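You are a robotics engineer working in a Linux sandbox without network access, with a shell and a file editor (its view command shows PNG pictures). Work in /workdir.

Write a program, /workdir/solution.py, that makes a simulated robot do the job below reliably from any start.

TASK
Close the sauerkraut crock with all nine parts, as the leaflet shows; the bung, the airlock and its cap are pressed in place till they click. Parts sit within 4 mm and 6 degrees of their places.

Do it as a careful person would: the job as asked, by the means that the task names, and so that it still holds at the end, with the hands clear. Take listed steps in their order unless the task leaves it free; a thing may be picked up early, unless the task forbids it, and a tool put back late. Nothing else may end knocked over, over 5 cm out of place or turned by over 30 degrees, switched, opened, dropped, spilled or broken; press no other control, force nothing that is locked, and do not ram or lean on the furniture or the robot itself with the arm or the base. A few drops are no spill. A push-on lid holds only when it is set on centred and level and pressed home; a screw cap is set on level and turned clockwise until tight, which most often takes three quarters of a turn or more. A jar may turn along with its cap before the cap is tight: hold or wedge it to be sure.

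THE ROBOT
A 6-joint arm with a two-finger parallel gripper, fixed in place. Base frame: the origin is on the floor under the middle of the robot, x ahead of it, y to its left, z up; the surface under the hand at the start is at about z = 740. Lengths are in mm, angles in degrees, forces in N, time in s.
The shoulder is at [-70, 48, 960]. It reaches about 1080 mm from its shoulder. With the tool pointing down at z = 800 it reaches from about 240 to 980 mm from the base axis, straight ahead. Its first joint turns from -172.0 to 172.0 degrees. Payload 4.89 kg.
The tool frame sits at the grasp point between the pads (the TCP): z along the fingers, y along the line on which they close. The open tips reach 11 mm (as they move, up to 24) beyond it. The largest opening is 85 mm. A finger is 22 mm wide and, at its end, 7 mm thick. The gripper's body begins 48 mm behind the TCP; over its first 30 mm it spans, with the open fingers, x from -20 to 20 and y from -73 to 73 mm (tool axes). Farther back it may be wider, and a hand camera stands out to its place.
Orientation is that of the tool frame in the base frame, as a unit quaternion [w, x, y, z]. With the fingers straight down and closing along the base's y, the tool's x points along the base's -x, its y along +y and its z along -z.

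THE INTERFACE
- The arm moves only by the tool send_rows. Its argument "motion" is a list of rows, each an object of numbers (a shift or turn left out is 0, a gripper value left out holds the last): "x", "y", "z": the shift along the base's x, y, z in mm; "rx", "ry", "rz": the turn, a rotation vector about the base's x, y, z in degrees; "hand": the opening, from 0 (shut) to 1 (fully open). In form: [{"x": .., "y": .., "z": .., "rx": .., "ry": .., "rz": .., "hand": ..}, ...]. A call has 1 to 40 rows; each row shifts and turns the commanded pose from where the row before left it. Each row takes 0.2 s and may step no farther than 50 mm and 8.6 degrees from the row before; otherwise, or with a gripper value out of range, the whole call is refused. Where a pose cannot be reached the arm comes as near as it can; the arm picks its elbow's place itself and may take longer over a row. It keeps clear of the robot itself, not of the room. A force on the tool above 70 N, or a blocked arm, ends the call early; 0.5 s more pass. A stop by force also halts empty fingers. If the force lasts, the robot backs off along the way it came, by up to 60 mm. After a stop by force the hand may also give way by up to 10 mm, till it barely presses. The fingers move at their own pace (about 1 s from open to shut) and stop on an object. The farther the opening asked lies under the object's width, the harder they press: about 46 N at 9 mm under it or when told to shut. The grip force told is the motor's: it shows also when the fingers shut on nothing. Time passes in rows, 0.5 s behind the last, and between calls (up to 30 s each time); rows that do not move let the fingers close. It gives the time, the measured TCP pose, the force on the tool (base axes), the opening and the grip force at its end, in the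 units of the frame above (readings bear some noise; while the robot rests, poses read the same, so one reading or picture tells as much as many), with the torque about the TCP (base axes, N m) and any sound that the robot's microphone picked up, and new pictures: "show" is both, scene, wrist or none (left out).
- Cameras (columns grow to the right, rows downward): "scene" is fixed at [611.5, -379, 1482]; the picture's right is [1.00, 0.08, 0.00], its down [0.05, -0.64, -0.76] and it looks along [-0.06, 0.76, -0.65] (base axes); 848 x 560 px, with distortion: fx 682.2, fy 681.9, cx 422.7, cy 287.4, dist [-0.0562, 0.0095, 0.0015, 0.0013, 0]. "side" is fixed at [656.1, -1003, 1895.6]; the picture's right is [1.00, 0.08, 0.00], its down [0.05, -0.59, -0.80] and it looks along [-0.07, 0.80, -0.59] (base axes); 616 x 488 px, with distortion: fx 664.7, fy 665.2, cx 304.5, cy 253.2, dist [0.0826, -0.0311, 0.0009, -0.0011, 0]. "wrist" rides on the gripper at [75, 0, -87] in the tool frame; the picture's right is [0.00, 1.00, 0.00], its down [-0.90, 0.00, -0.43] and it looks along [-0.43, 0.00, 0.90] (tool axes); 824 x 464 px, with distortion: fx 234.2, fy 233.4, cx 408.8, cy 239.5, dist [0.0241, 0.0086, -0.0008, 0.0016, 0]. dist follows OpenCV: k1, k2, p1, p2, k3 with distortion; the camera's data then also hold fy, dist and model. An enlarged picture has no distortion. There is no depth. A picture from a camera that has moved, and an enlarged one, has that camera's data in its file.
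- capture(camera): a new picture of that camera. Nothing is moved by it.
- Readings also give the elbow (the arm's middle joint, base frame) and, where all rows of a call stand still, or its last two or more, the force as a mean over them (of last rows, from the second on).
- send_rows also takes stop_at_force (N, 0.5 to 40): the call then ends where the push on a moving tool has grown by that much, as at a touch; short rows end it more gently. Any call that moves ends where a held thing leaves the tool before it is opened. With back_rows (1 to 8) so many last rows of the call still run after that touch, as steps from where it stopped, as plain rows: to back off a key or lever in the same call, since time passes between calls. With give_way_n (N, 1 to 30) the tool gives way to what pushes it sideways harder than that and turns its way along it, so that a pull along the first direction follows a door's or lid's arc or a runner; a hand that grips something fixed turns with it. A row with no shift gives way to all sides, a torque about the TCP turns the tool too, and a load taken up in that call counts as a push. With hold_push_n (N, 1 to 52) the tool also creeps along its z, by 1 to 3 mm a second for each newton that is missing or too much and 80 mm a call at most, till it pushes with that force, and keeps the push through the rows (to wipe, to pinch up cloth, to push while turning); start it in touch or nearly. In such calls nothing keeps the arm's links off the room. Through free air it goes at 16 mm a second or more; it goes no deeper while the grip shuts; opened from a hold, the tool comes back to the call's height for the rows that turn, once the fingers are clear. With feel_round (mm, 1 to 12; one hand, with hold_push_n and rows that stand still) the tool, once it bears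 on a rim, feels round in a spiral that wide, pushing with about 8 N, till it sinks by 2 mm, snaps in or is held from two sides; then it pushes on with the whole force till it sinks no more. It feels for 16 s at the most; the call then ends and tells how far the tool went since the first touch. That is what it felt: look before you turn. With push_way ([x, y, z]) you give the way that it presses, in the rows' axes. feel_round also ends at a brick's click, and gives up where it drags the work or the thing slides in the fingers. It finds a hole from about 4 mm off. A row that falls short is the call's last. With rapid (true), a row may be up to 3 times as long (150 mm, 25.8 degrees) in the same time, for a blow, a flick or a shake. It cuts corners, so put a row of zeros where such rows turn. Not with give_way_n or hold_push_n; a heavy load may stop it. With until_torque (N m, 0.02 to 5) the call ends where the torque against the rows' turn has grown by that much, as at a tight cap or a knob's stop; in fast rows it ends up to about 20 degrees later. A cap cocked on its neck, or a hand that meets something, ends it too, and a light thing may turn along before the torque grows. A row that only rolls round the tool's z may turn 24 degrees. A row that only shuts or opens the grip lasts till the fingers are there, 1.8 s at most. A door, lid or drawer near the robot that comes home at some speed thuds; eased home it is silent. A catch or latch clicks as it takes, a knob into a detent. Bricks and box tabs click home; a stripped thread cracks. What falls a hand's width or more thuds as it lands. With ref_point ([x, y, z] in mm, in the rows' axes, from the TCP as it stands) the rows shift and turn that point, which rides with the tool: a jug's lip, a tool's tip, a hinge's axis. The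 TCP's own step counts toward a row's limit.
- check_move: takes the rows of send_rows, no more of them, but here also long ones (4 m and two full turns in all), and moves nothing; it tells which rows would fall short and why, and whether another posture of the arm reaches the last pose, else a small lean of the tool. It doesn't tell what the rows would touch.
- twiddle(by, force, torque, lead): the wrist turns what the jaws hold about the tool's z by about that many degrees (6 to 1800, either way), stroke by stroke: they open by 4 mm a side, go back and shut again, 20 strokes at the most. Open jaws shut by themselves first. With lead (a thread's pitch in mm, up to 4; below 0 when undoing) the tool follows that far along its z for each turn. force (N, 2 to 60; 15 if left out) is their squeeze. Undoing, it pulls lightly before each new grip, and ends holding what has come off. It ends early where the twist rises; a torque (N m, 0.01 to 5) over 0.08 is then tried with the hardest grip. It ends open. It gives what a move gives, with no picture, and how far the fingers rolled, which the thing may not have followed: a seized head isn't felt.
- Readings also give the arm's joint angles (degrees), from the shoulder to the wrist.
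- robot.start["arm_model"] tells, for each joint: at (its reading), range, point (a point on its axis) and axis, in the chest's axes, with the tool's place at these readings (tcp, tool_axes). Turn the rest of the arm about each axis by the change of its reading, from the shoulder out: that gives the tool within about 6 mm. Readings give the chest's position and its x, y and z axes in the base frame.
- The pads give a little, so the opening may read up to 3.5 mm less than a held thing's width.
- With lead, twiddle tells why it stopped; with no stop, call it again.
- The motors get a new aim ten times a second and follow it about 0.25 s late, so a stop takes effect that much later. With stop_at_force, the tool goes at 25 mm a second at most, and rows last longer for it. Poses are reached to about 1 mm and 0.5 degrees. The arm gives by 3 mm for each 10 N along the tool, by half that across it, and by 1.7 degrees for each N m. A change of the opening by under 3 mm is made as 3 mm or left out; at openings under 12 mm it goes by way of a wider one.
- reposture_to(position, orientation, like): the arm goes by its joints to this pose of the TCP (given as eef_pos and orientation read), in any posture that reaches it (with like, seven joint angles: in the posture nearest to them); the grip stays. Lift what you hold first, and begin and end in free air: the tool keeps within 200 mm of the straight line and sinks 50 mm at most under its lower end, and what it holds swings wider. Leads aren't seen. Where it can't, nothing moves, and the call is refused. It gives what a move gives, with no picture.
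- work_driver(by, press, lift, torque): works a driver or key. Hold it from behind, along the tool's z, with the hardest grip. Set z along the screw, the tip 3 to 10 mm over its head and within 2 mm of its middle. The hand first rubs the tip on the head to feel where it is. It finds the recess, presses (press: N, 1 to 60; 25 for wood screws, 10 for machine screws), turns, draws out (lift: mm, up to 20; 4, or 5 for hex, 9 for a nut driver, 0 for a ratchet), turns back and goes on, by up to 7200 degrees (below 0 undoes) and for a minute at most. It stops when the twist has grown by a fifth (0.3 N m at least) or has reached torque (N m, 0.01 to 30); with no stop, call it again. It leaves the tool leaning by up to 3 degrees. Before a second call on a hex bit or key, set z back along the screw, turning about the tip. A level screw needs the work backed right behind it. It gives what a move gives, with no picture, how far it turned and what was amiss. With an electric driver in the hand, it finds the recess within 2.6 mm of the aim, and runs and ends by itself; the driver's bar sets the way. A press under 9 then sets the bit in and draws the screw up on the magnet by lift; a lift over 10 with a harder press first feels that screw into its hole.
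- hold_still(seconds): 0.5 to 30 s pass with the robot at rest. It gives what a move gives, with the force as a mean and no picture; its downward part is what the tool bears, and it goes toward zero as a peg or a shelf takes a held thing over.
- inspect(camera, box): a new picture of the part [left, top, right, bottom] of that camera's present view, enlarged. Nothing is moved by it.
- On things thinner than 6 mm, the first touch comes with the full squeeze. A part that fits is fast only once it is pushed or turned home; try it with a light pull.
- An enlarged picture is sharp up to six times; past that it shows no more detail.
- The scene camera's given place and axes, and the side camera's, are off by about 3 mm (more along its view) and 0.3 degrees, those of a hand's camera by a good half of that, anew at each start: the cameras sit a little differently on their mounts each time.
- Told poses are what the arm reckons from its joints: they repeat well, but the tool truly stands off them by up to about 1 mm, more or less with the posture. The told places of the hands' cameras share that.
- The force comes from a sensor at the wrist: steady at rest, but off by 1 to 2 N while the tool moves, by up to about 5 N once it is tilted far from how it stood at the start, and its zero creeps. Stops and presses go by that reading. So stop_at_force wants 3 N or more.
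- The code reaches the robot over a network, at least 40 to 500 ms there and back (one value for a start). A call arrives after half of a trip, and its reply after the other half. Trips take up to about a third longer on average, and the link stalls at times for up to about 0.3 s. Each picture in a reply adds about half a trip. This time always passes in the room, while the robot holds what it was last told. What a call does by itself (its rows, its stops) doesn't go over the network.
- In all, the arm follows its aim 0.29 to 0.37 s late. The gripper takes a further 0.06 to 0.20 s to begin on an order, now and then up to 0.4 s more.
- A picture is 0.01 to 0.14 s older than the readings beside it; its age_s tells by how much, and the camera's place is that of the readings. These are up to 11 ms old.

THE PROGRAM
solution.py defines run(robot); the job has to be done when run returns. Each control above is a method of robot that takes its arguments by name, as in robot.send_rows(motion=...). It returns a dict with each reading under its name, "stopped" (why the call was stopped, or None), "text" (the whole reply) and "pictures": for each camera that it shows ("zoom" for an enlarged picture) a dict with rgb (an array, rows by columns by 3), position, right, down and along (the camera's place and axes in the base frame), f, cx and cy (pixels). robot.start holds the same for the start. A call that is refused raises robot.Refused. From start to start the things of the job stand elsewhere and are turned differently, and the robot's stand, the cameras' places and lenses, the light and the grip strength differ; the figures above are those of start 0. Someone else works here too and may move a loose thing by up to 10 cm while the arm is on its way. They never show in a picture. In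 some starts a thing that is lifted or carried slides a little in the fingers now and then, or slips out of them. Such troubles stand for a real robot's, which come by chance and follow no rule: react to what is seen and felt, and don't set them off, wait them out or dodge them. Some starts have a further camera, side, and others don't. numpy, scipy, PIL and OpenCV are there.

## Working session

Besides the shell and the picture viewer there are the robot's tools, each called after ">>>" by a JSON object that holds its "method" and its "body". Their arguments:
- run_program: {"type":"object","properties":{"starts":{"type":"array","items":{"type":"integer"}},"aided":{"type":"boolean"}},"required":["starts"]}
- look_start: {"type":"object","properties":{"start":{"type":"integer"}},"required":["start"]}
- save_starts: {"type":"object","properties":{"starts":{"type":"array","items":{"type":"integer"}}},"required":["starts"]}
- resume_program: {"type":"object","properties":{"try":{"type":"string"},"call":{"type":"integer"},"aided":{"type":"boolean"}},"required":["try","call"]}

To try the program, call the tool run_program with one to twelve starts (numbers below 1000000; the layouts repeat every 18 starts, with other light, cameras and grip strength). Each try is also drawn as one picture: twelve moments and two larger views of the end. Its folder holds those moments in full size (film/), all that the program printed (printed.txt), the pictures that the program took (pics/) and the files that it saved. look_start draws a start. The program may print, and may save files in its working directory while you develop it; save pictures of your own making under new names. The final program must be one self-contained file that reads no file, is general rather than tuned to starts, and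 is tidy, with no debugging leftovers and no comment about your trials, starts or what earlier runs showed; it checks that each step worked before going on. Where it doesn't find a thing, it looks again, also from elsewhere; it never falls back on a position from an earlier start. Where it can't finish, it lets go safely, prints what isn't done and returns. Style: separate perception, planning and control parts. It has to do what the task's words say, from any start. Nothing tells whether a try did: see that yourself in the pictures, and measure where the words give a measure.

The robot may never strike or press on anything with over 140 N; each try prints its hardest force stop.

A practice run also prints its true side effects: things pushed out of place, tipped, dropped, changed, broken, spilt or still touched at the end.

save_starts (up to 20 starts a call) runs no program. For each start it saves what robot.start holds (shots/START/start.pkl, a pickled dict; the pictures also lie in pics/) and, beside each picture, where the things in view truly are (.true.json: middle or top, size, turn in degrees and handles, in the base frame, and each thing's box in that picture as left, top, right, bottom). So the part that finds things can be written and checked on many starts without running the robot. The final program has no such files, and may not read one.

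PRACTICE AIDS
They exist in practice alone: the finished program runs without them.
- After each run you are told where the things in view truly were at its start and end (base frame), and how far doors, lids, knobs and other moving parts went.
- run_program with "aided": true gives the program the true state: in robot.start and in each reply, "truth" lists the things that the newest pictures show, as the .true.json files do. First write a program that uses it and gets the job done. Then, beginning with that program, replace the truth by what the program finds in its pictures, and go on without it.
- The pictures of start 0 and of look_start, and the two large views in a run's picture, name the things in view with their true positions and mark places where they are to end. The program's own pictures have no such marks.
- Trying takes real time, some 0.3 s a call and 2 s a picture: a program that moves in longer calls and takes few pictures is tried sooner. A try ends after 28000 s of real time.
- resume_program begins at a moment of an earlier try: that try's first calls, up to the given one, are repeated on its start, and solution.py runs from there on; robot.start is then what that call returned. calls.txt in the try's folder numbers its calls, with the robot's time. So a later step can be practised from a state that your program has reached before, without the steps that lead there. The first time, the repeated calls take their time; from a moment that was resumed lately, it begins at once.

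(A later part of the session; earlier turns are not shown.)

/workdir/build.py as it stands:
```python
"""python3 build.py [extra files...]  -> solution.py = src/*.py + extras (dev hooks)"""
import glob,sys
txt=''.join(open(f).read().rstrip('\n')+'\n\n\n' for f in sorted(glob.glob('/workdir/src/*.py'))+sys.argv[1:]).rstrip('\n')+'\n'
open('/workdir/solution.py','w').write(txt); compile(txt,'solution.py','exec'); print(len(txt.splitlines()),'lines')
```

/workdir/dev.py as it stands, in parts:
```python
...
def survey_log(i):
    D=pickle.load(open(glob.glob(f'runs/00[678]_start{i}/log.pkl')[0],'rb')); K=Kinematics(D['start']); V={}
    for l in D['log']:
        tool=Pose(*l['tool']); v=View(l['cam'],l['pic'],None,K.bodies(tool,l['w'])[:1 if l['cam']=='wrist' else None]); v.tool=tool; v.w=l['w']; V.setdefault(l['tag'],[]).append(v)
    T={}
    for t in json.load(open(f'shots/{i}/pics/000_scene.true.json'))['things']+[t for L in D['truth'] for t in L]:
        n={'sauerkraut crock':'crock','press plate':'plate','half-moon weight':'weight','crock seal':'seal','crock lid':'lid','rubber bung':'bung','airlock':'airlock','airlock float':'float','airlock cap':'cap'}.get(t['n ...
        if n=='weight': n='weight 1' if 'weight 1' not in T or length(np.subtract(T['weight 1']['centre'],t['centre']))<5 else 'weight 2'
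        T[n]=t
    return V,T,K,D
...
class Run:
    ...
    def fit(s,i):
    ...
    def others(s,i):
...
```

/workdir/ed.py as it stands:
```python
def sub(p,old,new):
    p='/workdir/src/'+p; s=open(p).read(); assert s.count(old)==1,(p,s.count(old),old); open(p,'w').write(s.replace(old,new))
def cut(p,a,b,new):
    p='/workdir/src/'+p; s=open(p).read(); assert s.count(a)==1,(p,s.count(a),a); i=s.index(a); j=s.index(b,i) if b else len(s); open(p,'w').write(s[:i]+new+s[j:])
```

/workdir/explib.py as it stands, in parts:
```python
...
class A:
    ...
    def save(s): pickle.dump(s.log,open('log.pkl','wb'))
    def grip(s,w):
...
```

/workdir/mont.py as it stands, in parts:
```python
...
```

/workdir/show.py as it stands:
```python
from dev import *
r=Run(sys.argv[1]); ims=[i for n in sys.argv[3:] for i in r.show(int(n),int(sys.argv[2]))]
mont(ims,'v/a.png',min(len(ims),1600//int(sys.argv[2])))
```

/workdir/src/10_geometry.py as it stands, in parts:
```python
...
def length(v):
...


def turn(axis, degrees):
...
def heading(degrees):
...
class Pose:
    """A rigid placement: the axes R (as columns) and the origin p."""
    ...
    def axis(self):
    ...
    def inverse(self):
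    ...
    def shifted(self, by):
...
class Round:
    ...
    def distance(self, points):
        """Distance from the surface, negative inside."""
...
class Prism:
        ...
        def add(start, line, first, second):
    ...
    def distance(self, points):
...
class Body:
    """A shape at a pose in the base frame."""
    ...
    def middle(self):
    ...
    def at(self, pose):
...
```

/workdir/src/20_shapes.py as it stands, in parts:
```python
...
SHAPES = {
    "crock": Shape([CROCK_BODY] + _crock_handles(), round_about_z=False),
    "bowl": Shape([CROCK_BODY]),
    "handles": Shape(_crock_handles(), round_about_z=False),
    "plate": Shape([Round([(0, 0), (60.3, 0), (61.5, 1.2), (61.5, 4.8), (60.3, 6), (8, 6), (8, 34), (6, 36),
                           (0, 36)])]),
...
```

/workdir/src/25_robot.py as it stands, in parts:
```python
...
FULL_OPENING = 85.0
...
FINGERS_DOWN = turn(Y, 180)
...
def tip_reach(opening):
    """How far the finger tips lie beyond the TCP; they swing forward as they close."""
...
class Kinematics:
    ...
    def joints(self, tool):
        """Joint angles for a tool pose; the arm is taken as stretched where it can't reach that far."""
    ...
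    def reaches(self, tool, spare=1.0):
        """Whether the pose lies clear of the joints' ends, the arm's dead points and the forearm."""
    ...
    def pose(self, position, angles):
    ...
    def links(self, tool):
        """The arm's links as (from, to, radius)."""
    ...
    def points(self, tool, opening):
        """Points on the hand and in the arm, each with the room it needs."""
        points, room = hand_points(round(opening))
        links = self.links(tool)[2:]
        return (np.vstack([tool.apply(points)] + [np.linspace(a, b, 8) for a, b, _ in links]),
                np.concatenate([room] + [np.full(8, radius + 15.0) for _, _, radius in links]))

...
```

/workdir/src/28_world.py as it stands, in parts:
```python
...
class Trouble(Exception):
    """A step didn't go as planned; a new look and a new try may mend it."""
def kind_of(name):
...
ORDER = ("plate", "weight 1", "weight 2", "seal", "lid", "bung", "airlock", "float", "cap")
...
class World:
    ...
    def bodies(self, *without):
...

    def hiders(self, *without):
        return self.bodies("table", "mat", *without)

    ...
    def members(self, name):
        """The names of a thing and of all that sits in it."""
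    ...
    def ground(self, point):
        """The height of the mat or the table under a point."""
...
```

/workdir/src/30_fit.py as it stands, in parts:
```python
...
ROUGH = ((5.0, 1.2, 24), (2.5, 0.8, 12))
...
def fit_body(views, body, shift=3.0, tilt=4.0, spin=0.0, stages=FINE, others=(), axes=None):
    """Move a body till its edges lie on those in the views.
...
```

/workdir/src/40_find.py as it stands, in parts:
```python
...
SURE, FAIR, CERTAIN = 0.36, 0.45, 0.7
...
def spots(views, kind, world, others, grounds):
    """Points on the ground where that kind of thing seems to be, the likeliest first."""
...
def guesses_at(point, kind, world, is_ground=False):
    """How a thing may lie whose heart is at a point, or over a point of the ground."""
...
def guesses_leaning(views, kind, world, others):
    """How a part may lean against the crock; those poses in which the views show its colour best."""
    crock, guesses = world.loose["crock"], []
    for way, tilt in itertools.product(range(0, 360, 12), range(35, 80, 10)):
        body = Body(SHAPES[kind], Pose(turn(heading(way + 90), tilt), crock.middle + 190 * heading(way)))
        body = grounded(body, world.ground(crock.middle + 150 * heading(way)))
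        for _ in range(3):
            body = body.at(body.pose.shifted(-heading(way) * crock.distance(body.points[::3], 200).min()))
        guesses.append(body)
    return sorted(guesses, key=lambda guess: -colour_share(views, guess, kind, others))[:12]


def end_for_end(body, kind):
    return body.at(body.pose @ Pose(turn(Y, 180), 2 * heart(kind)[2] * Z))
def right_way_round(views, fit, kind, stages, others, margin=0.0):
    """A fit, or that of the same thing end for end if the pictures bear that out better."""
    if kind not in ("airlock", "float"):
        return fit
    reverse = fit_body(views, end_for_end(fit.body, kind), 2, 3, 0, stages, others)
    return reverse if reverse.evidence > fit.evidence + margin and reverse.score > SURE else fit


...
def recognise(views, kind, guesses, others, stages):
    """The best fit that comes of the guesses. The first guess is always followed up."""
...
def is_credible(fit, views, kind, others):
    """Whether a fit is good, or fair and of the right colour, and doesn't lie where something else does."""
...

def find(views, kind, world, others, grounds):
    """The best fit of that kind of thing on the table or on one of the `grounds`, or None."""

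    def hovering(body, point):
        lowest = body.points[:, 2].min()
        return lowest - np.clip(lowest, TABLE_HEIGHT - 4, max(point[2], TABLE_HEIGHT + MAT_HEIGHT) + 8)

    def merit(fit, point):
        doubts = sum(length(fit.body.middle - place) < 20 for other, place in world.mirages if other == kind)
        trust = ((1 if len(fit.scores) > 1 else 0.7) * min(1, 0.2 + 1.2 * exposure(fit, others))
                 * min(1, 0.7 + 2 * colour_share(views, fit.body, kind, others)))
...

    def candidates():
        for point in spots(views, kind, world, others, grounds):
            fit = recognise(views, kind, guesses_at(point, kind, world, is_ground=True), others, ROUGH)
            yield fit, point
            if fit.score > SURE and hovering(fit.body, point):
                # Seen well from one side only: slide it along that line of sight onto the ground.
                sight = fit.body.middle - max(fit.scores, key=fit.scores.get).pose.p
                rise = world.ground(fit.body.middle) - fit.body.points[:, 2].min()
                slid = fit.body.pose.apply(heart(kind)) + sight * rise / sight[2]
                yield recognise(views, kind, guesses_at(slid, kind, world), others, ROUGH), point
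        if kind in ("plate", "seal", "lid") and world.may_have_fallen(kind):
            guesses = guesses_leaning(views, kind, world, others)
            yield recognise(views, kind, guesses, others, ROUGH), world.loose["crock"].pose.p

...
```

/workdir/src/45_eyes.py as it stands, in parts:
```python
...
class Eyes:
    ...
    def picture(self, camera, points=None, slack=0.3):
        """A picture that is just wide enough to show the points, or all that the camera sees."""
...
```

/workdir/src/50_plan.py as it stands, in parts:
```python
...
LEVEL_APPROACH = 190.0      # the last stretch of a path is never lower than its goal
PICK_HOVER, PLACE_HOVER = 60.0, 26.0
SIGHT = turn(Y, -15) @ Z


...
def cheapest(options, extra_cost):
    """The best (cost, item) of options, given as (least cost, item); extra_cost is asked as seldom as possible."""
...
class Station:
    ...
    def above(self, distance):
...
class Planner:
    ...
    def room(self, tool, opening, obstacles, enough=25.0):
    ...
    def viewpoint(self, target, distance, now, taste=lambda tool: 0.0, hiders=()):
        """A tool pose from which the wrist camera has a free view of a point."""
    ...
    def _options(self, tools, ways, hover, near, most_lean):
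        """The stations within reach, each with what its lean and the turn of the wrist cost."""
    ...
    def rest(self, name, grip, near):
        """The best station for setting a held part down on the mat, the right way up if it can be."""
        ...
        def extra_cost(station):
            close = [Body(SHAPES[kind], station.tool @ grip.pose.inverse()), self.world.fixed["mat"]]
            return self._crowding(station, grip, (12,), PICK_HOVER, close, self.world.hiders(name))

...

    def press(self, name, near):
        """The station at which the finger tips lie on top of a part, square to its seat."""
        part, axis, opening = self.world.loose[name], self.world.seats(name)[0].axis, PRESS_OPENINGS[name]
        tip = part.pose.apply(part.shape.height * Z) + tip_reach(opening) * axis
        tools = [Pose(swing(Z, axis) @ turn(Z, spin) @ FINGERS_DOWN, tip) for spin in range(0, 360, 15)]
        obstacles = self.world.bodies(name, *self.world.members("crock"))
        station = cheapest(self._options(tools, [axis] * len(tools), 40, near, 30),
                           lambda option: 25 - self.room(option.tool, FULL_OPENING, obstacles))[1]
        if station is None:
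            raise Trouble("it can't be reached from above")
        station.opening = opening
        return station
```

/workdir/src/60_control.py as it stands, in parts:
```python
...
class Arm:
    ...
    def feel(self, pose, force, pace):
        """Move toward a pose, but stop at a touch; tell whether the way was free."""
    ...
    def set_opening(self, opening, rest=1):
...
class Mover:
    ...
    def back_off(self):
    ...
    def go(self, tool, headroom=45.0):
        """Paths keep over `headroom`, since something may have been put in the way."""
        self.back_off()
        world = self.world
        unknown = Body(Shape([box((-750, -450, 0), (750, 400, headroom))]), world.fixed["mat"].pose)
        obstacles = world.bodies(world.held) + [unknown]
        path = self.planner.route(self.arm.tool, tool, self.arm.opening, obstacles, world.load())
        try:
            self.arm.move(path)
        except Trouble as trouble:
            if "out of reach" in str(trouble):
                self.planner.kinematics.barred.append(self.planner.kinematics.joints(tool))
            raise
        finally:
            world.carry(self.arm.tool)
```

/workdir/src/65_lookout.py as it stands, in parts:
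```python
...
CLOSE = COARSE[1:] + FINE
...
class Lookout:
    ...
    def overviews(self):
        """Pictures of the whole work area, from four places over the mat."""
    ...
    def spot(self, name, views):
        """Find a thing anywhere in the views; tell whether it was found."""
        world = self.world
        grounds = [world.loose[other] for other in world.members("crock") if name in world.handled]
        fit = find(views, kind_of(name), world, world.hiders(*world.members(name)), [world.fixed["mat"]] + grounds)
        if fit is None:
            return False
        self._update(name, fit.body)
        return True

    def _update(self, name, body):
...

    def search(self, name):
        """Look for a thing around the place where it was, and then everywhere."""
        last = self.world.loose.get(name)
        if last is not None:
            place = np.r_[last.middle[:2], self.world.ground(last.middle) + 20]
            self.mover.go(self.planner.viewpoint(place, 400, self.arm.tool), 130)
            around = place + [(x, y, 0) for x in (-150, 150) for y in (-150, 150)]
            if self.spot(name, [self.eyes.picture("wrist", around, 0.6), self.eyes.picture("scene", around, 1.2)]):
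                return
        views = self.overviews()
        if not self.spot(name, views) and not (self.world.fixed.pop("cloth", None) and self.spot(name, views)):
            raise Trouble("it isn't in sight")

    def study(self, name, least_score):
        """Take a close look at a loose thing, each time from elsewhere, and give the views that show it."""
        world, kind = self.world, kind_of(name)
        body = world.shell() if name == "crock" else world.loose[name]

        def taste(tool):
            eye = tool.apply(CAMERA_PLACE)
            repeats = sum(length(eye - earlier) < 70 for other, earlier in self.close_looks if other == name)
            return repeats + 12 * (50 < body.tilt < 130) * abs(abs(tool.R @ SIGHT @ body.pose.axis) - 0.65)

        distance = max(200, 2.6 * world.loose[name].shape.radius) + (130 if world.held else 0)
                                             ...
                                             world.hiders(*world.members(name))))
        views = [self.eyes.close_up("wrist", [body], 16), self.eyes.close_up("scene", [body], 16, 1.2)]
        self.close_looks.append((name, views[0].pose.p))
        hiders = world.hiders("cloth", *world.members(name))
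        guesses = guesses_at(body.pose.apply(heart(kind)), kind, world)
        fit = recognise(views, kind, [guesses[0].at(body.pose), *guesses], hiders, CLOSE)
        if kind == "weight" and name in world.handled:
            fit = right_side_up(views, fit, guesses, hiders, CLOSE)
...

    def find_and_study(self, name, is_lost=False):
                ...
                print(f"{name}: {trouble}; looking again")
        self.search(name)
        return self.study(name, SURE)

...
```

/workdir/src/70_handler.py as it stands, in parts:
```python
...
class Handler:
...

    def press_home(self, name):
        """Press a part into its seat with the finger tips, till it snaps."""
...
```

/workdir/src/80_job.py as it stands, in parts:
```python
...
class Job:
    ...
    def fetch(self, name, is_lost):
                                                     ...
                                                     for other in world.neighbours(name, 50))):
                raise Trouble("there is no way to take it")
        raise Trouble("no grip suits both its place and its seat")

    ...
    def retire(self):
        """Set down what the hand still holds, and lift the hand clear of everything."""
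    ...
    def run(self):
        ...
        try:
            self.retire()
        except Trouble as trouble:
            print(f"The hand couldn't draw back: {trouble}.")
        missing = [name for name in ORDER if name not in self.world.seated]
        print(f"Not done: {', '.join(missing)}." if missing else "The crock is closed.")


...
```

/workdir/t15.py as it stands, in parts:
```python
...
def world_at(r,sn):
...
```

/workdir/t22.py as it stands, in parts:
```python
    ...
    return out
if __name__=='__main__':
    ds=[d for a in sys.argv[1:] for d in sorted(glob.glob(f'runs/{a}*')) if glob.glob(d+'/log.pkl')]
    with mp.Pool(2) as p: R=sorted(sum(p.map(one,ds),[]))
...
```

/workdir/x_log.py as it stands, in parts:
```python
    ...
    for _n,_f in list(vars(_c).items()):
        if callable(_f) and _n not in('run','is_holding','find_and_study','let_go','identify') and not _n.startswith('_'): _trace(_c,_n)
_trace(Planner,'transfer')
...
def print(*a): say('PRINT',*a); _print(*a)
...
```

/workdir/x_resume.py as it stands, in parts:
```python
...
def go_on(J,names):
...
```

```bash
cd /workdir
F='recognise\|find \|grip pitch\|TROUBLE\|INJECT\|^lay_out\|^set_down'
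echo 51; awk '/^install lid/{c++} c' runs/034_start51/log.txt | grep "$F\|fit_body other" | cut -c1-140 | sed -n '6,22p'
echo 45; awk '/^install cap/{c++} c' runs/034_start45/log.txt | grep "$F\|fit_body cap\|TOUCH" | cut -c1-140 | sed -n '4,22p'
```

```text
51
  fit87 recognise lid v [101, 102] 0.72 [0.71, 0.72] mid [787.8 543.1 770.6] tilt 0.2 yaw -0.0 
   grip pitch 12 w 44 p [ 3.6  0.  43.5] lean 12 open 62
INJECT crock lid [ 28.  -25.9   0. ]
  fit89 fit_body other v [105, 106] 0.10 [0.1] mid [586.4 603.7 807.1] tilt 0.9 yaw 135.5 moved [-0.3  1.1 -0.2] 0.2deg
TROUBLE in see_at_seat the crock isn't where it was
  fit90 recognise crock v [107, 108] 0.40 [0.28, 0.5] mid [565.7 623.8 795.8] tilt 0.8 yaw 134.1 
TROUBLE in study it isn't where it was
  fit91 find crock v [109, 110] 0.79 [0.79] mid [560.6 627.9 801. ] tilt 0.1 yaw 135.9 
  fit92 recognise crock v [111, 112] 0.55 [0.55] mid [561.8 627.4 800.2] tilt 0.4 yaw -45.0 
  fit93 fit_body other v [111, 112, 113] 0.28 [0.01, 0.55] mid [561.3 627.9 804.2] tilt 0.4 yaw 135.4 moved [-0.4  0.6  0.2] 0.3deg
TROUBLE in study_crock the crock isn't where it was
  fit94 recognise crock v [114, 115] 0.52 [0.52] mid [561.6 627.5 800. ] tilt 0.1 yaw 136.0 
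  fit95 fit_body other v [114, 115, 116] 0.29 [0.01, 0.57] mid [561.3 627.5 804.3] tilt 0.8 yaw 135.8 moved [-0.3  0.   0.6] 0.7deg
TROUBLE in study_crock the crock isn't where it was
  fit96 recognise crock v [117, 118] 0.53 [0.53] mid [561.9 627.3 800.3] tilt 0.5 yaw 135.1 
  fit97 fit_body other v [117, 118, 119] 0.27 [0.01, 0.53] mid [561.4 627.3 804.5] tilt 0.5 yaw 135.4 moved [-0.5 -0.1  0.5] 0.3deg
TROUBLE in study_crock the crock isn't where it was
45
INJECT cap 6 14
TROUBLE in line_up let go
  fit151 find cap v [170, 171] 0.87 [0.88, 0.85] mid [699.8 351.9 755.4] tilt 178.8 yaw -0.0 
  fit152 recognise cap v [172, 173] 0.62 [0.84, 0.39] mid [700.6 351.6 758.2] tilt 1.5 yaw -0.8 
   grip pitch 35 w 43 p [10.   0.  27.1] lean 36 open 61
  fit153 fit_body cap v [172, 173, 174, 175] 0.72 [0.84, 0.37, 0.95] mid [701.  352.1 758.1] tilt 1.4 yaw -0.8 moved [ 0.4  0.5 -0.1] 0.2deg
INJECT cap 10 35
TROUBLE in line_up let go
  fit154 find cap v [176, 177] 0.85 [0.89, 0.82] mid [685.  339.8 754.5] tilt 1.7 yaw -0.0 
  fit155 recognise cap v [178, 179] 0.84 [0.94, 0.67] mid [686.4 338.1 757.8] tilt 0.9 yaw 0.8 
   grip pitch 35 w 43 p [10.   0.  26.1] lean 34 open 61
  fit156 fit_body cap v [178, 179, 180, 181] 0.87 [0.93, 0.67, 0.95] mid [686.3 338.1 758. ] tilt 1.9 yaw 0.9 moved [-0.1  0.1  0.2] 2.5deg
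  fit159 fit_body cap v [182, 183] 0.77 [0.9, 0.63] mid [639.5 422.8 983.7] tilt 1.2 yaw 81.1 moved [-0.3  0.5 -0.3] 1.2deg
   #566 t1241.7 rows 22 [ -0.1   0.5 -21.5]  {'stop_at_force': 4} -> [640.7 433.  979.6] F [-2.   0.2 -0.6] w 42.80 30.00 TOUCH 
TROUBLE in put it doesn't go in
  fit162 fit_body cap v [184, 185] 0.76 [0.9, 0.62] mid [638.6 424.1 984.6] tilt 1.0 yaw 90.3 moved [0.  0.  0.3] 1.7deg
   #580 t1265.3 rows 22 [ -0.4   0.1 -21.2]  {'stop_at_force': 4} -> [639.2 433.  979.9] F [-1.   0.1 -0.1] w 42.80 30.10 TOUCH 
TROUBLE in put it doesn't go in
  fit165 fit_body cap v [186, 187] 0.77 [0.89, 0.64] mid [638.4 424.  984.5] tilt 1.5 yaw 90.5 moved [ 0.2 -0.1  0.3] 2.3deg
```

```bash
cd /workdir && cat > t23.py <<'EOF'
from dev import *
import multiprocessing as mp
def one(d):
    r=Run(d); out=[]
    for i,f in enumerate(r.fits):
        if f['fn']!='recognise' or f['out'][0]!='cap' or f['score']<0.36: continue
        V,a,kw,b=r.fit(i); o=r.others(i)
        f0=fit_body(V,b,1,1,0,CLOSE,o); f1=fit_body(V,end_for_end(b,'cap'),2,3,0,CLOSE,o)
        out.append((f1.evidence-f0.evidence,f0.score,f1.score,b.tilt,d[5:].replace('_start','/'),i))
    return out
if __name__=='__main__':
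    ds=[d for a in sys.argv[1:] for d in sorted(glob.glob(f'runs/{a}*')) if glob.glob(d+'/log.pkl')]
    with mp.Pool(2) as p: R=sorted(sum(p.map(one,ds),[]))
    print(len(R),np.percentile([x[0] for x in R],[10,25,50,75]))
    print(' | '.join('d%.0f %.2f>%.2f t%.0f %s#%d'%x for x in R[-14:]))
EOF
OMP_NUM_THREADS=1 python3 t23.py 024 025 027 028 030 031 033 034; python3 show.py 034_start45 300 155 159 >/dev/null; cp v/a.png v/b.png;  python3 show.py 034_start51 300 93 >/dev/null; python3 - <<'EOF'
from PIL import Image
a,b=Image.open('/workdir/v/b.png'),Image.open('/workdir/v/a.png'); c=Image.new('RGB',(max(a.width,b.width),a.height+b.height)); c.paste(a,(0,0)); c.paste(b,(0,a.height)); c.save('/workdir/v/c.png'); print(c.size)
EOF
```

```text
68 [-128.52 -123.22 -114.21 -104.24]
d-97 0.60>0.39 t1 033/93#110 | d-94 0.75>0.46 t17 024/36#164 | d-93 0.57>0.31 t1 027/76#71 | d-93 0.60>0.40 t24 025/66#122 | d-88 0.65>0.43 t1 031/86#115 | d-85 0.63>0.41 t1 030/112#71 | d-83 0.70>0.43 t0 033/92#106 | d-83 0.69>0.42 t1 025/64#104 | d-82 0.62>0.41 t0 028/75#114 | d-79 0.65>0.44 t22 031/85#114 | d-70 0.68>0.43 t24 030/120#116 | d-21 0.55>0.47 t4 031/87#114 | d35 0.62>0.58 t2 034/45#152 | d58 0.84>0.80 t1 034/45#155
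(1200, 600)
```

View /workdir/v/c.png

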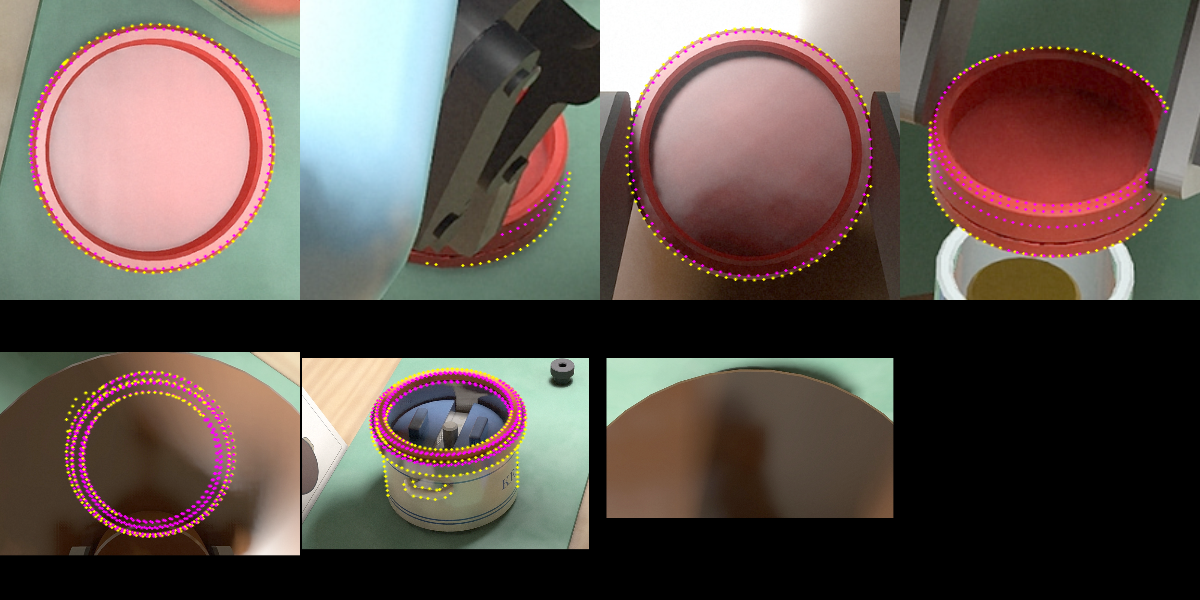

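```bash
cd /workdir && cat > /tmp/e7.py <<'EOF'
from ed import *
sub('40_find.py','''    if kind not in ("airlock", "float"):''','''    if kind not in ("airlock", "float", "cap"):''')
sub('65_lookout.py','''        self.close_looks.append((name, views[0].pose.p))
''','''        self.close_looks.append((name, views[0].pose.p))
        if world.held:
            for view in views:
                view.blockers.append(world.loose[world.held])
''')
EOF
python3 /tmp/e7.py
F='recognise\|find \|grip pitch\|TROUBLE\|INJECT\|^lay_out\|^set_down'
echo 38; awk '/^install airlock/{c++} c' runs/034_start38/log.txt | grep "$F" | grep -v "TROUBLE in study" | cut -c1-120 | sed -n '3,14p'
echo 40; awk '/^install bung/{c++} c' runs/034_start40/log.txt | grep "$F" | grep -v "TROUBLE in study"| cut -c1-120 | sed -n '3,20p'
```

```text
38
INJECT airlock 17 28
TROUBLE in line_up let go
  fit111 find airlock v [139, 140] 0.75 [0.75] mid [ -7.5 411.  757.4] tilt 86.5 yaw 38.6 
  fit112 recognise airlock v [141, 142] 0.13 [0.2, 0.06] mid [ -8.7 406.7 764.8] tilt 88.8 yaw 43.6 
  fit113 recognise airlock v [143, 144] 0.16 [0.17, 0.14] mid [ -7.2 435.4 759.1] tilt 89.6 yaw 44.6 
  fit114 find airlock v 12 0.54 [0.86, 0.4, 0.59] mid [ -3.5 848.7 755.3] tilt 92.2 yaw -70.4 
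  fit115 recognise airlock v [159, 160] 0.16 [0.16] mid [-18.9 857.7 756.8] tilt 103.7 yaw 28.7 
  fit116 recognise airlock v [161, 162] 0.18 [0.29, 0.07] mid [-28.8 858.1 759.5] tilt 88.7 yaw 37.5 
  fit117 find airlock v [163, 164] 0.78 [0.78] mid [279.9 899.5 777.9] tilt 94.0 yaw 42.8 
  fit118 recognise airlock v [165, 166] 0.24 [0.24] mid [291.7 902.6 776.2] tilt 91.1 yaw 5.0 
  fit119 recognise airlock v [167, 168] 0.16 [0.16] mid [282.3 903.8 773.3] tilt 107.6 yaw -116.9 
  fit120 find airlock v [169, 170] 0.58 [0.32, 0.84] mid [121.3 879.  779.9] tilt 109.8 yaw -162.7 
40
INJECT bung 10 16
TROUBLE in line_up let go
  fit99 find bung v [185, 186] 0.71 [0.63, 0.79] mid [573.5 158.5 754.6] tilt 66.0 yaw -8.9 
  fit100 recognise bung v [187, 188] 0.77 [0.75, 0.8] mid [575.6 157.7 753. ] tilt 63.4 yaw -7.9 
   grip pitch 45 w 30 p [13.4  0.  38.7] lean 22 open 48
INJECT bung 19 31
TROUBLE in line_up let go
  fit102 find bung v [191, 192] 0.38 [0.38] mid [228.8 124.3 755.5] tilt 90.8 yaw 45.3 
  fit103 recognise bung v [193, 194] 0.02 [0.04, 0.01] mid [225.3 125.9 751.7] tilt 72.8 yaw 28.1 
  fit104 recognise bung v [195, 196] 0.16 [0.03, 0.29] mid [233.  121.8 755.5] tilt 80.4 yaw -15.5 
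TROUBLE in search it isn't in sight
  fit105 recognise bung v [211, 212] 0.15 [0.1, 0.2] mid [228.8 127.4 758.2] tilt 78.3 yaw -9.8 
  fit106 find bung v 12 0.37 [0.37] mid [237.3 807.7 756.2] tilt 70.4 yaw -26.4 
  fit107 recognise bung v [227, 228] 0.16 [0.11, 0.21] mid [233.8 813.6 769.9] tilt 64.5 yaw -23.5 
  fit108 recognise bung v [229, 230] 0.24 [0.39, 0.09] mid [241.  806.6 751.6] tilt 87.6 yaw 48.7 
  fit109 find bung v [231, 232] 0.56 [0.56] mid [154.7 789.2 755.7] tilt 80.5 yaw -11.8 
  fit110 recognise bung v [233, 234] 0.29 [0.29] mid [150.4 783.1 751.9] tilt 70.5 yaw -7.3 
  fit111 recognise bung v [235, 236] 0.15 [0.16, 0.0] mid [156.  782.6 752.1] tilt 78.9 yaw 33.9 
```

```bash
cd /workdir && F='recognise\|find \|grip pitch\|TROUBLE\|INJECT\|^lay_out\|^set_down'
echo 47; awk '/^install weight 2/{c++} c' runs/034_start47/log.txt | grep "$F" | cut -c1-120 | sed -n '3,12p'
echo 37; awk '/^install weight 2/{c++} c' runs/034_start37/log.txt | grep "$F\|blocked" | cut -c1-130 | sed -n '3,20p'; cat t15.py | head -8; cat > t24.py <<'EOF'
from dev import *
from t15 import world_at
r=Run('034_start40'); S=r.L['snaps']
sn=[s for s in S if s['fn']=='spot' and s['args']==['bung']]
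for s in sn[-7:]:
    ids=[i for i,l in enumerate(r.L['views']) if l['call']<=s['call']]
    prev=[q for q in S if q['call']<s['call'] and q['fn'] in('search','overviews')][-1]
    V=[r.view(i) for i in ids if r.L['views'][i]['call']>prev['call']]
    for v in V: v.gains=s['gains'][v.camera]
    W,P=world_at(r,s); W.handled=set(ORDER); o=W.hiders('bung'); t=np.array([517,210,755.])
    f=recognise(V,'bung',guesses_at(t,'bung',W),o,ROUGH)
    sp=spots(V,'bung',W,o,[W.fixed['mat']]+[W.loose[k] for k in W.members('crock')])
    print(len(V),'true fit %.2f'%f.score,[round(x,2) for x in f.scores.values()],f.body.middle.round(),'cred',is_credible(f,V,'bung',o),'spots',[int(length((p-t)[:2])) for p in sp])
EOF
OMP_NUM_THREADS=1 python3 t24.py
```

```text
47
INJECT weight 2 13 16
TROUBLE in line_up let go
  fit46 find weight v [49, 50] 0.62 [0.72, 0.48] mid [383.  369.7 845.9] tilt 36.8 yaw 127.9 
  fit47 recognise weight v [51, 52] 0.78 [0.74, 0.81] mid [382.7 365.8 828.6] tilt 0.5 yaw 127.7 
TROUBLE in study it isn't where it was
  fit49 recognise weight v [53, 54] 0.78 [0.74, 0.83] mid [381.7 365.5 828.6] tilt 1.2 yaw 128.0 
TROUBLE in study it isn't where it was
  fit51 find weight v [55, 56] 0.75 [0.71, 0.97] mid [458.7 484.8 779.2] tilt 35.0 yaw -171.7 
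  fit52 recognise weight v [57, 58] 0.80 [0.78, 0.85] mid [459.3 483.5 780.2] tilt 35.5 yaw -171.7 
  fit54 recognise weight v [57, 58] 0.83 [0.8, 0.89] mid [458.  492.7 767.2] tilt 144.5 yaw 8.4 
37
INJECT weight 2 15 38
TROUBLE in line_up let go
  fit46 find weight v [59, 60] 0.69 [0.67, 0.73] mid [543.9 545.1 853.4] tilt 17.5 yaw -51.5 
  fit47 recognise weight v [61, 62] 0.61 [0.56, 0.65] mid [545.7 552.8 830.5] tilt 0.8 yaw -44.3 
TROUBLE in study it isn't where it was
  fit49 recognise weight v [63, 64] 0.71 [0.67, 0.76] mid [546.5 551.3 826.2] tilt 1.6 yaw -44.3 
TROUBLE in study it isn't where it was
  fit51 find weight v [65, 66] 0.61 [0.71, 0.51] mid [549.5 542.6 851.6] tilt 12.0 yaw -43.8 
  fit52 recognise weight v [67, 68] 0.72 [0.65, 0.79] mid [546.5 550.5 827.7] tilt 0.6 yaw -44.1 
TROUBLE in study it isn't where it was
  fit54 recognise weight v [69, 70] 0.43 [0.59, 0.12] mid [554.  545.3 838.8] tilt 3.2 yaw -44.2 
  fit56 recognise weight v [69, 70] 0.80 [0.7, 0.91] mid [546.7 550.6 812.9] tilt 179.3 yaw 136.2 
TROUBLE in study it isn't where it was
  fit57 find weight v [71, 72] 0.91 [0.91] mid [290.4 527.3 776. ] tilt 9.2 yaw -89.3 
  fit58 recognise weight v [73, 74] 0.59 [0.54, 0.64] mid [298.4 529.1 771.3] tilt 0.7 yaw -90.8 
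  fit60 recognise weight v [73, 74] 0.68 [0.64, 0.72] mid [297.7 528.9 755.4] tilt 176.8 yaw 89.3 
lay_out weight 2 [call 148, cpu 175]
   grip pitch 125 w 51 p [13.1 35.5 -6.1] lean 55 open 69
# replay the last failing route of a run
from dev import *
def world_at(r,sn):
    W=World(); W.fixed={k:mkbody(b) for k,b in sn['fixed'].items()}; W.loose={k:mkbody(b) for k,b in sn['loose'].items()}; W.seated=list(sn['seated'])
    W.held=sn['held']; W.grip=sn['grip'] and Grip(Pose(*sn['grip'][0]),sn['grip'][1],1,2); return W,Planner(W,r.K,np.array([611,-379,1482.]))
if __name__=='__main__':
  for n in sys.argv[1:]:
    r=Run(n); sn=[s for s in r.L['snaps'] if s['fn'] in('line_up',)][-1]; W,P=world_at(r,sn); tool=Pose(*sn['tool'])
2 true fit 0.42 [0.43] [517. 208. 755.] cred True spots [453, 234, 264, 422, 182, 245, 393, 316, 279, 238]
12 true fit 0.68 [0.68] [516. 209. 754.] cred True spots [183, 701, 157, 417, 597, 711, 494, 144, 659, 592]
2 true fit 0.00 [] [517. 210. 755.] cred False spots [703, 907, 658, 680, 829, 674, 512, 679, 653, 562]
2 true fit 0.00 [] [517. 210. 755.] cred False spots [657, 506, 701, 682, 806, 567, 644, 466, 504, 542]
2 true fit 0.00 [] [517. 210. 755.] cred False spots [717, 695, 643, 780, 684, 797, 656, 567, 653, 502]
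2 true fit 0.00 [] [517. 210. 755.] cred False spots [658, 638, 700, 501, 785, 653, 791, 564, 785, 442]
2 true fit 0.00 [] [517. 210. 755.] cred False spots [657, 649, 865, 701, 680, 562, 504, 450, 644, 534]
```

```bash
cd /workdir && awk '/^set_down/{c++} c' runs/034_start37/log.txt | cut -c1-150 | sed -n '1,3p'; cat > t25.py <<'EOF'
from dev import *
from t15 import world_at
r=Run('034_start37'); S=r.L['snaps']
s=[s for s in S if s['fn']=='set_down']
W,P=world_at(r,s[0]); T=Pose(*s[1]['tool']); st=P.rest(W.held,W.grip,Pose(*s[0]['tool']))[1]
for n,t in (('start',Pose(*s[0]['tool'])),('stuck',T),('goal',st.above(60))):
    print(n,t.p.round(),t.axis.round(2),r.K.joints(t).round()); print('   ',[(a.round().tolist(),b.round().tolist()) for a,b,_ in r.K.links(t)[2:4]])
print({k:b.middle.round().tolist() for k,b in W.fixed.items()})
EOF
OMP_NUM_THREADS=1 python3 t25.py; ls runs/034_start37/film | tail -3
```

```text
set_down [call 158, cpu 185]
   #159 t409.0 rows 33 [ 261.8 -179.8   18.7]   -> [564.8 361.6 865.9] F [-6.8  0.9 -0.4] w 51.30 44.30 stopped in row 32: the arm was blocked (forear
TROUBLE in set_down stopped in row 32: the arm was blocked (forearm on something outside); the commanded pose is now the measured one
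start [303. 542. 838.] [-0.03 -0.82 -0.57] [ 62.  55.  58.  60. 112. -19.]
    [([225.0, 305.0, 1205.0], [398.0, 623.0, 1054.0]), ([424.0, 609.0, 1054.0], [280.0, 687.0, 1054.0])]
stuck [565. 362. 866.] [ 0.85  0.5  -0.17] [ 19.  56. 126. 261.  79.  -2.]
    [([392.0, 112.0, 1200.0], [385.0, 109.0, 809.0]), ([395.0, 81.0, 809.0], [342.0, 236.0, 809.0])]
goal [564. 362. 856.] [ 0.85  0.49 -0.17] [ 19.  57. 125. 262.  79.  -2.]
    [([398.0, 115.0, 1192.0], [384.0, 110.0, 800.0]), ([394.0, 82.0, 800.0], [341.0, 237.0, 800.0])]
{'table': [0.0, 0.0, 590.0], 'mat': [544.0, 502.0, 746.0], 'leaflet': [576.0, 800.0, 881.0], 'cloth': [932.0, 77.0, 778.0]}
09_270s.png
10_346s.png
11_416s.png
```

```bash
cd /workdir && cat > /tmp/e8.py <<'EOF'
from ed import *
import re
# --- spots on the ground and on the crock
sub('40_find.py','''def find(views, kind, world, others, grounds):
    """The best fit of that kind of thing on the table or on one of the `grounds`, or None."""
''','''def find(views, kind, world, others, perches):
    """The best fit of that kind of thing on the table, the mat or one of the `perches`, or None."""
''')
sub('40_find.py','''    def candidates():
        for point in spots(views, kind, world, others, grounds):
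''','''    def places():
        mat = world.fixed["mat"]
        yield from spots(views, kind, world, others, [mat])
        if perches:
            yield from (point for point in spots(views, kind, world, others, [mat, *perches])
                        if point[2] > mat.middle[2] + 25)

    def candidates():
        for point in places():
''')
sub('65_lookout.py','''        grounds = [world.loose[other] for other in world.members("crock") if name in world.handled]
        fit = find(views, kind_of(name), world, world.hiders(*world.members(name)), [world.fixed["mat"]] + grounds)
''','''        perches = [world.loose[other] for other in world.members("crock") if name in world.handled]
        fit = find(views, kind_of(name), world, world.hiders(*world.members(name)), perches)
''')
s=open('src/65_lookout.py').read()
a=s.index('    def search(self, name):'); b=s.index('    def study(self, name, least_score):')
s=s[:a]+'''    def review(self, name, views):
        """Find those other parts anew that no longer lie where they did."""
        world = self.world
        for other in [part for part in ORDER if part in world.loose and part not in (name, world.held, *world.seated)]:
            fit = fit_body(views, world.loose[other], 3, 5, 0, ROUGH, world.hiders(other, name))
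            if fit.scores and fit.score < FAIR:
                del world.loose[other]
                self.spot(other, views)

    def _sweeps(self, name, last):
        """Views to search in: around the place where a thing was last, and then of the whole table."""
        world = self.world
        if last is not None:
            place = np.r_[last.middle[:2], world.ground(last.middle) + 20]
            self.mover.go(self.planner.viewpoint(place, 400, self.arm.tool), 130)
            around = place + [(x, y, 0) for x in (-150, 150) for y in (-150, 150)]
            yield [self.eyes.picture("wrist", around, 0.6), self.eyes.picture("scene", around, 1.2)]
        views = self.overviews()
        self.review(name, views)
        yield views
        if "cloth" in world.fixed:      # it may have been taken for a piece of the cloth
            cloth = world.fixed.pop("cloth")
            yield views
            world.fixed["cloth"] = cloth

    def search(self, name):
        """Look for a thing till a close look bears a find out, and give the views of that look."""
        last = self.world.loose.get(name)
        for views in self._sweeps(name, last):
            for _ in range(2):
                if not self.spot(name, views):
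                    break
                try:
                    return self.study(name, SURE)
                except Trouble:
                    self._update(name, last or self.world.loose[name])
        raise Trouble("it isn't in sight")

'''+s[b:]
open('src/65_lookout.py','w').write(s)
sub('65_lookout.py','''        self.search(name)
        return self.study(name, SURE)''','''        return self.search(name)''')
# --- arm against the table
sub('25_robot.py','''                np.concatenate([room] + [np.full(8, radius + 15.0) for _, _, radius in links]))''','''                np.r_[room, np.repeat(np.add([radius for _, _, radius in links], (34, 34, 15, 15)), 8)])''')
sub('50_plan.py','''            close = [Body(SHAPES[kind], station.tool @ grip.pose.inverse()), self.world.fixed["mat"]]
''','''            close = [Body(SHAPES[kind], station.tool @ grip.pose.inverse()), *self.world.grounds()]
''')
sub('28_world.py','''    def hiders(self, *without):''','''    def grounds(self):
        return [self.fixed["table"], self.fixed["mat"]]

    def hiders(self, *without):''')
sub('60_control.py','''            if "out of reach" in str(trouble):''','''            if "out of reach" in str(trouble) or "blocked" in str(trouble):''')
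# --- shove
sub('50_plan.py','''PICK_HOVER, PLACE_HOVER = 60.0, 26.0
''','''PICK_HOVER, PLACE_HOVER = 60.0, 26.0
SHOVE_RUN_UP, SHOVE = 24.0, 50.0
''')
sub('50_plan.py','''    def press(self, name, near):''','''    def shove(self, name, near):
        """The station beside a part from which the shut fingers can push it into the open, and the way they push."""
        body, others = self.world.loose[name], self.world.hiders(name)
        attitudes = [turn(heading(way), lean) @ turn(Z, spin) @ FINGERS_DOWN for spin in range(0, 360, 30)
                     for lean, way in [(0, 0), *itertools.product((25, 45), range(0, 360, 45))]]

        def gap(shift):
            return min(other.distance(body.points[::3] + shift).min() for other in others)

        options = []
        for way in map(heading, range(0, 360, 20)):
            if min(gap(way * step) for step in (15, 30, SHOVE)) > min(gap(0), 0) - 1:
                tip = body.middle - way * (np.max((body.middle - body.points) @ way) + SHOVE_RUN_UP)
                tip[2] = max(self.world.ground(tip + way * step) for step in (0, SHOVE_RUN_UP + SHOVE)) + 11
                tools = [Pose(axes, tip - tip_reach(0) * axes[:, 2]) for axes in attitudes]
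                gain = min(gap(way * SHOVE), 40) / 10
                options += [(cost - gain, (station, way))
                            for cost, station in self._options(tools, [Z] * len(tools), PICK_HOVER, near, 50)]

        def extra_cost(option):
            station, way = option
            path = [station.tool.shifted(way * step) for step in np.linspace(0, SHOVE_RUN_UP + SHOVE, 4)]
            is_free = all(self.kinematics.reaches(tool) and self.room(tool, 0, self.world.bodies(name), 1) > 0
                          for tool in (*path, station.above(PICK_HOVER), path[-1].shifted(PICK_HOVER * Z)))
            return 0.0 if is_free and self.room(station.tool, 0, [body], 1) > 0 else math.inf

        best = cheapest(options, extra_cost)[1]
        if best is None:
            raise Trouble("there is no way to take it or to push it free")
        return best

    def press(self, name, near):''')
sub('70_handler.py','''    def press_home(self, name):''','''    def shove(self, name):
        """Push a part away from what keeps the fingers from it."""
        arm, body = self.arm, self.world.loose[name]
        station, way = self.planner.shove(name, arm.tool)
        self.mover.go(station.above(PICK_HOVER))
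        arm.set_opening(0)
        self.mover.way_out = station.above(PICK_HOVER).p
        if arm.feel(station.tool, 5, 4):
            arm.feel(station.tool.shifted(way * (SHOVE_RUN_UP + SHOVE)), 9, 4)
            pushed = max(0, (arm.tool.p - station.tool.p) @ way - SHOVE_RUN_UP / 2)
            self.world.loose[name] = body.at(body.pose.shifted(pushed * way))
            self.world.handled.add(name)
            self.mover.way_out = arm.tool.p + PICK_HOVER * Z - 8 * way
        self.mover.back_off()
        arm.set_opening(FULL_OPENING)

    def press_home(self, name):''')
sub('80_job.py','''                raise Trouble("there is no way to take it")
''','''                self.handler.shove(name)
''')
sub('80_job.py','''        try:
            self.retire()
        except Trouble as trouble:
            print(f"The hand couldn't draw back: {trouble}.")
''','''        for _ in range(3):
            try:
                self.retire()
                break
            except Trouble as trouble:
                print(f"drawing back: {trouble}")
''')
EOF
python3 /tmp/e8.py; sed -i "s/not _n.startswith('_')/not _n.startswith('_')/" x_log.py; grep -n "^install\|^recover\|^fetch" runs/034_start47/log.txt | sed -n '8,14p' | cut -c1-90; grep -n "^recover bung let go\|^recover airlock let go" runs/034_start40/log.txt runs/034_start38/log.txt | cut -c1-100; awk 'length>120{print FILENAME": "FNR": "length}' src/*.py
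```

```text
141:fetch weight 1 [call 78, cpu 52]
183:install weight 2 [call 107, cpu 68]
184:fetch weight 2 [call 107, cpu 68]
206:recover weight 2 let go [call 120, cpu 69]
208:fetch weight 2 [call 121, cpu 69]
219:recover weight 2 it isn't where it was [call 127, cpu 88]
221:fetch weight 2 [call 128, cpu 88]
runs/034_start40/log.txt:564:recover bung let go [call 405, cpu 249]
runs/034_start40/log.txt:592:recover bung let go [call 422, cpu 255]
runs/034_start38/log.txt:431:recover bung let go [call 269, cpu 164]
runs/034_start38/log.txt:459:recover bung let go [call 286, cpu 172]
runs/034_start38/log.txt:582:recover airlock let go [call 372, cpu 200]
```

```bash
cd /workdir && cat > rs.sh <<'EOF'
#!/bin/bash
# rs.sh RUN CALL name : build the resume harness to install one part
cat > x_e.py <<E2
RESUME=('$1',$2)
def experiment(J):
    J.world.handled.add('$3')
    go_on(J,['$3'])
E2
python3 build.py x_log.py x_resume.py x_e.py
EOF
chmod +x rs.sh; ./rs.sh 034_start47 121 "weight 2"
```

```text
2499 lines
```

>>> {"method": "resume_program", "body": {"try": "034_start47", "call": 121}}

```text
start 47: the program ran to its end; ended at 499 s after 81 calls; force stops 0; side effects: none; picture: runs/035_start47/film.png
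truly, at the start (base frame, mm): sauerkraut crock middle [410.0, 387.0, 804.0], turned -52.0 degrees; press plate middle [373.0, 699.0, 770.0], turned -45.0 degrees; half-moon weight middle [235.0, 511.0, 765.0], turned 76.0 degrees; half-moon weight middle [296.0, 826.0, 769.0], turned -45.0 degrees; crock seal middle [155.0, 665.0, 757.0], turned -33.0 degrees; crock lid middle [729.0, 475.0, 768.0], turned 110.0 degrees; airlock float middle [502.0, 214.0, 757.0], turned -174.0 degrees; rubber bung middle [588.0, 332.0, 764.0], turned -83.0 degrees; airlock middle [707.0, 231.0, 772.0], turned 131.0 degrees; airlock cap middle [680.0, 127.0, 758.0], turned 128.0 degrees
truly, at the end (base frame, mm): sauerkraut crock middle [410.0, 387.0, 804.0], turned -52.0 degrees; press plate middle [411.0, 387.0, 825.0], turned -69.0 degrees; half-moon weight middle [382.0, 366.0, 830.0], turned 128.0 degrees; half-moon weight middle [438.0, 408.0, 830.0], turned -52.0 degrees; crock seal middle [155.0, 665.0, 757.0], turned -33.0 degrees; crock lid middle [729.0, 475.0, 768.0], turned 110.0 degrees; airlock float middle [502.0, 214.0, 757.0], turned -174.0 degrees; rubber bung middle [588.0, 332.0, 764.0], turned -83.0 degrees; airlock middle [709.0, 233.0, 771.0], turned 50.0 degrees; airlock cap middle [680.0, 127.0, 758.0], turned 128.0 degrees
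weight 2: it isn't where it was; looking again
weight 2: it isn't where it was; looking again
weight 2: it has been moved
```

```bash
cd /workdir && grep 'recognise\|find \|grip pitch\|TROUBLE\|^lay_out\|^set_down\|^shove\|force.: 9' runs/035_start47/log.txt | cut -c1-135; ./rs.sh 034_start40 423 bung
```

```text
  fit0 recognise weight v [0, 1] 0.32 [0.31, 0.33] mid [428.  416.  882.3] tilt 14.0 yaw -27.9 
  fit2 recognise weight v [0, 1] 0.34 [0.28, 0.39] mid [426.4 413.2 866.5] tilt 166.6 yaw 154.9 
TROUBLE in study it isn't where it was
  fit3 find weight v [2, 3] 0.80 [0.79, 0.84] mid [453.7 476.3 777.8] tilt 53.5 yaw -172.6 
  fit4 recognise weight v [4, 5] 0.74 [0.68, 0.87] mid [460.5 483.3 779.6] tilt 35.4 yaw -171.8 
  fit6 recognise weight v [4, 5] 0.86 [0.85, 0.88] mid [459.1 492.5 766.7] tilt 144.5 yaw 8.2 
lay_out weight 2 [call 9, cpu 36]
shove weight 2 [call 9, cpu 36]
   #13 t319.6 rows 19 [-36.8  64.5   0.4]  {'stop_at_force': 9} -> [459.  514.4 785.3] F [ 2.8 -3.9  4. ] w 0.00 39.80  
  fit7 recognise weight v [6, 7] 0.76 [0.72, 0.84] mid [424.2 518.7 780.5] tilt 34.1 yaw -127.6 
  fit9 recognise weight v [6, 7] 0.90 [0.9, 0.9] mid [417.1 524.1 767.2] tilt 145.9 yaw 52.4 
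lay_out weight 2 [call 19, cpu 49]
   grip pitch 145 w 51 p [  9.2  35.5 -12.5] lean 47 open 60
set_down [call 28, cpu 50]
  fit11 recognise weight v [10, 11] 0.25 [0.44, 0.05] mid [365.7 572.2 810.3] tilt 39.0 yaw -7.4 
  fit13 recognise weight v [10, 11] 0.28 [0.51, 0.03] mid [386.4 568.4 783.4] tilt 138.9 yaw 168.6 
TROUBLE in study it isn't where it was
  fit14 find weight v [12, 13] 0.69 [0.68, 0.69] mid [404.5 553.9 766.3] tilt 0.4 yaw -18.4 
  fit15 recognise weight v [14, 15] 0.80 [0.8, 0.79] mid [405.  554.3 768.4] tilt 0.7 yaw -17.4 
   grip pitch 0 w 35 p [-0.  32.3 43.4] lean 1 open 53
TROUBLE in confirm it has been moved
  fit18 find weight v [18, 19] 0.75 [0.79, 0.71] mid [404.6 646.9 766. ] tilt 0.8 yaw -10.1 
  fit19 recognise weight v [20, 21] 0.66 [0.72, 0.6] mid [404.4 649.1 765.8] tilt 0.2 yaw -10.0 
   grip pitch 0 w 35 p [-0.  32.3 43.4] lean 0 open 53
2499 lines
```

>>> {"method": "resume_program", "body": {"try": "034_start40", "call": 423}}

```text
start 40: the program ran to its end; ended at 1323 s after 156 calls; force stops 0; side effects: crock lid was dropped, not set down; crock weight was dropped, not set down; crock weight was dropped, not set down; picture: runs/036_start40/film.png
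truly, at the start (base frame, mm): sauerkraut crock middle [459.0, 271.0, 800.0], turned 58.0 degrees; press plate middle [556.0, 476.0, 770.0], turned 68.0 degrees; half-moon weight middle [375.0, 450.0, 769.0], turned 130.0 degrees; half-moon weight middle [402.0, 720.0, 769.0], turned -45.0 degrees; crock seal middle [308.0, 605.0, 757.0], turned -45.0 degrees; crock lid middle [762.0, 342.0, 770.0], turned 167.0 degrees; airlock float middle [672.0, 214.0, 769.0], turned -109.0 degrees; rubber bung middle [706.0, 33.0, 752.0], turned 41.0 degrees; airlock middle [688.0, 101.0, 770.0], turned -88.0 degrees; airlock cap middle [791.0, 44.0, 758.0], turned 72.0 degrees
truly, at the end (base frame, mm): sauerkraut crock middle [459.0, 271.0, 800.0], turned 58.0 degrees; press plate middle [457.0, 269.0, 821.0], turned 51.0 degrees; half-moon weight middle [426.0, 286.0, 825.0], turned 58.0 degrees; half-moon weight middle [485.0, 249.0, 827.0], turned -122.0 degrees; crock seal middle [454.0, 267.0, 853.0], turned -132.0 degrees; crock lid middle [453.0, 265.0, 870.0], turned -140.0 degrees; airlock float middle [673.0, 214.0, 769.0], turned -109.0 degrees; rubber bung middle [451.0, 263.0, 889.0], turned 1.0 degrees; airlock middle [676.0, 53.0, 758.0], turned -85.0 degrees; airlock cap middle [791.0, 44.0, 758.0], turned 73.0 degrees
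bung: it isn't where it was; looking again
bung: no clear way for the arm
bung: it isn't where it was; looking again
bung: no clear way for the arm
bung: it isn't where it was; looking again
bung: it isn't in sight
bung: it isn't where it was; looking again
```

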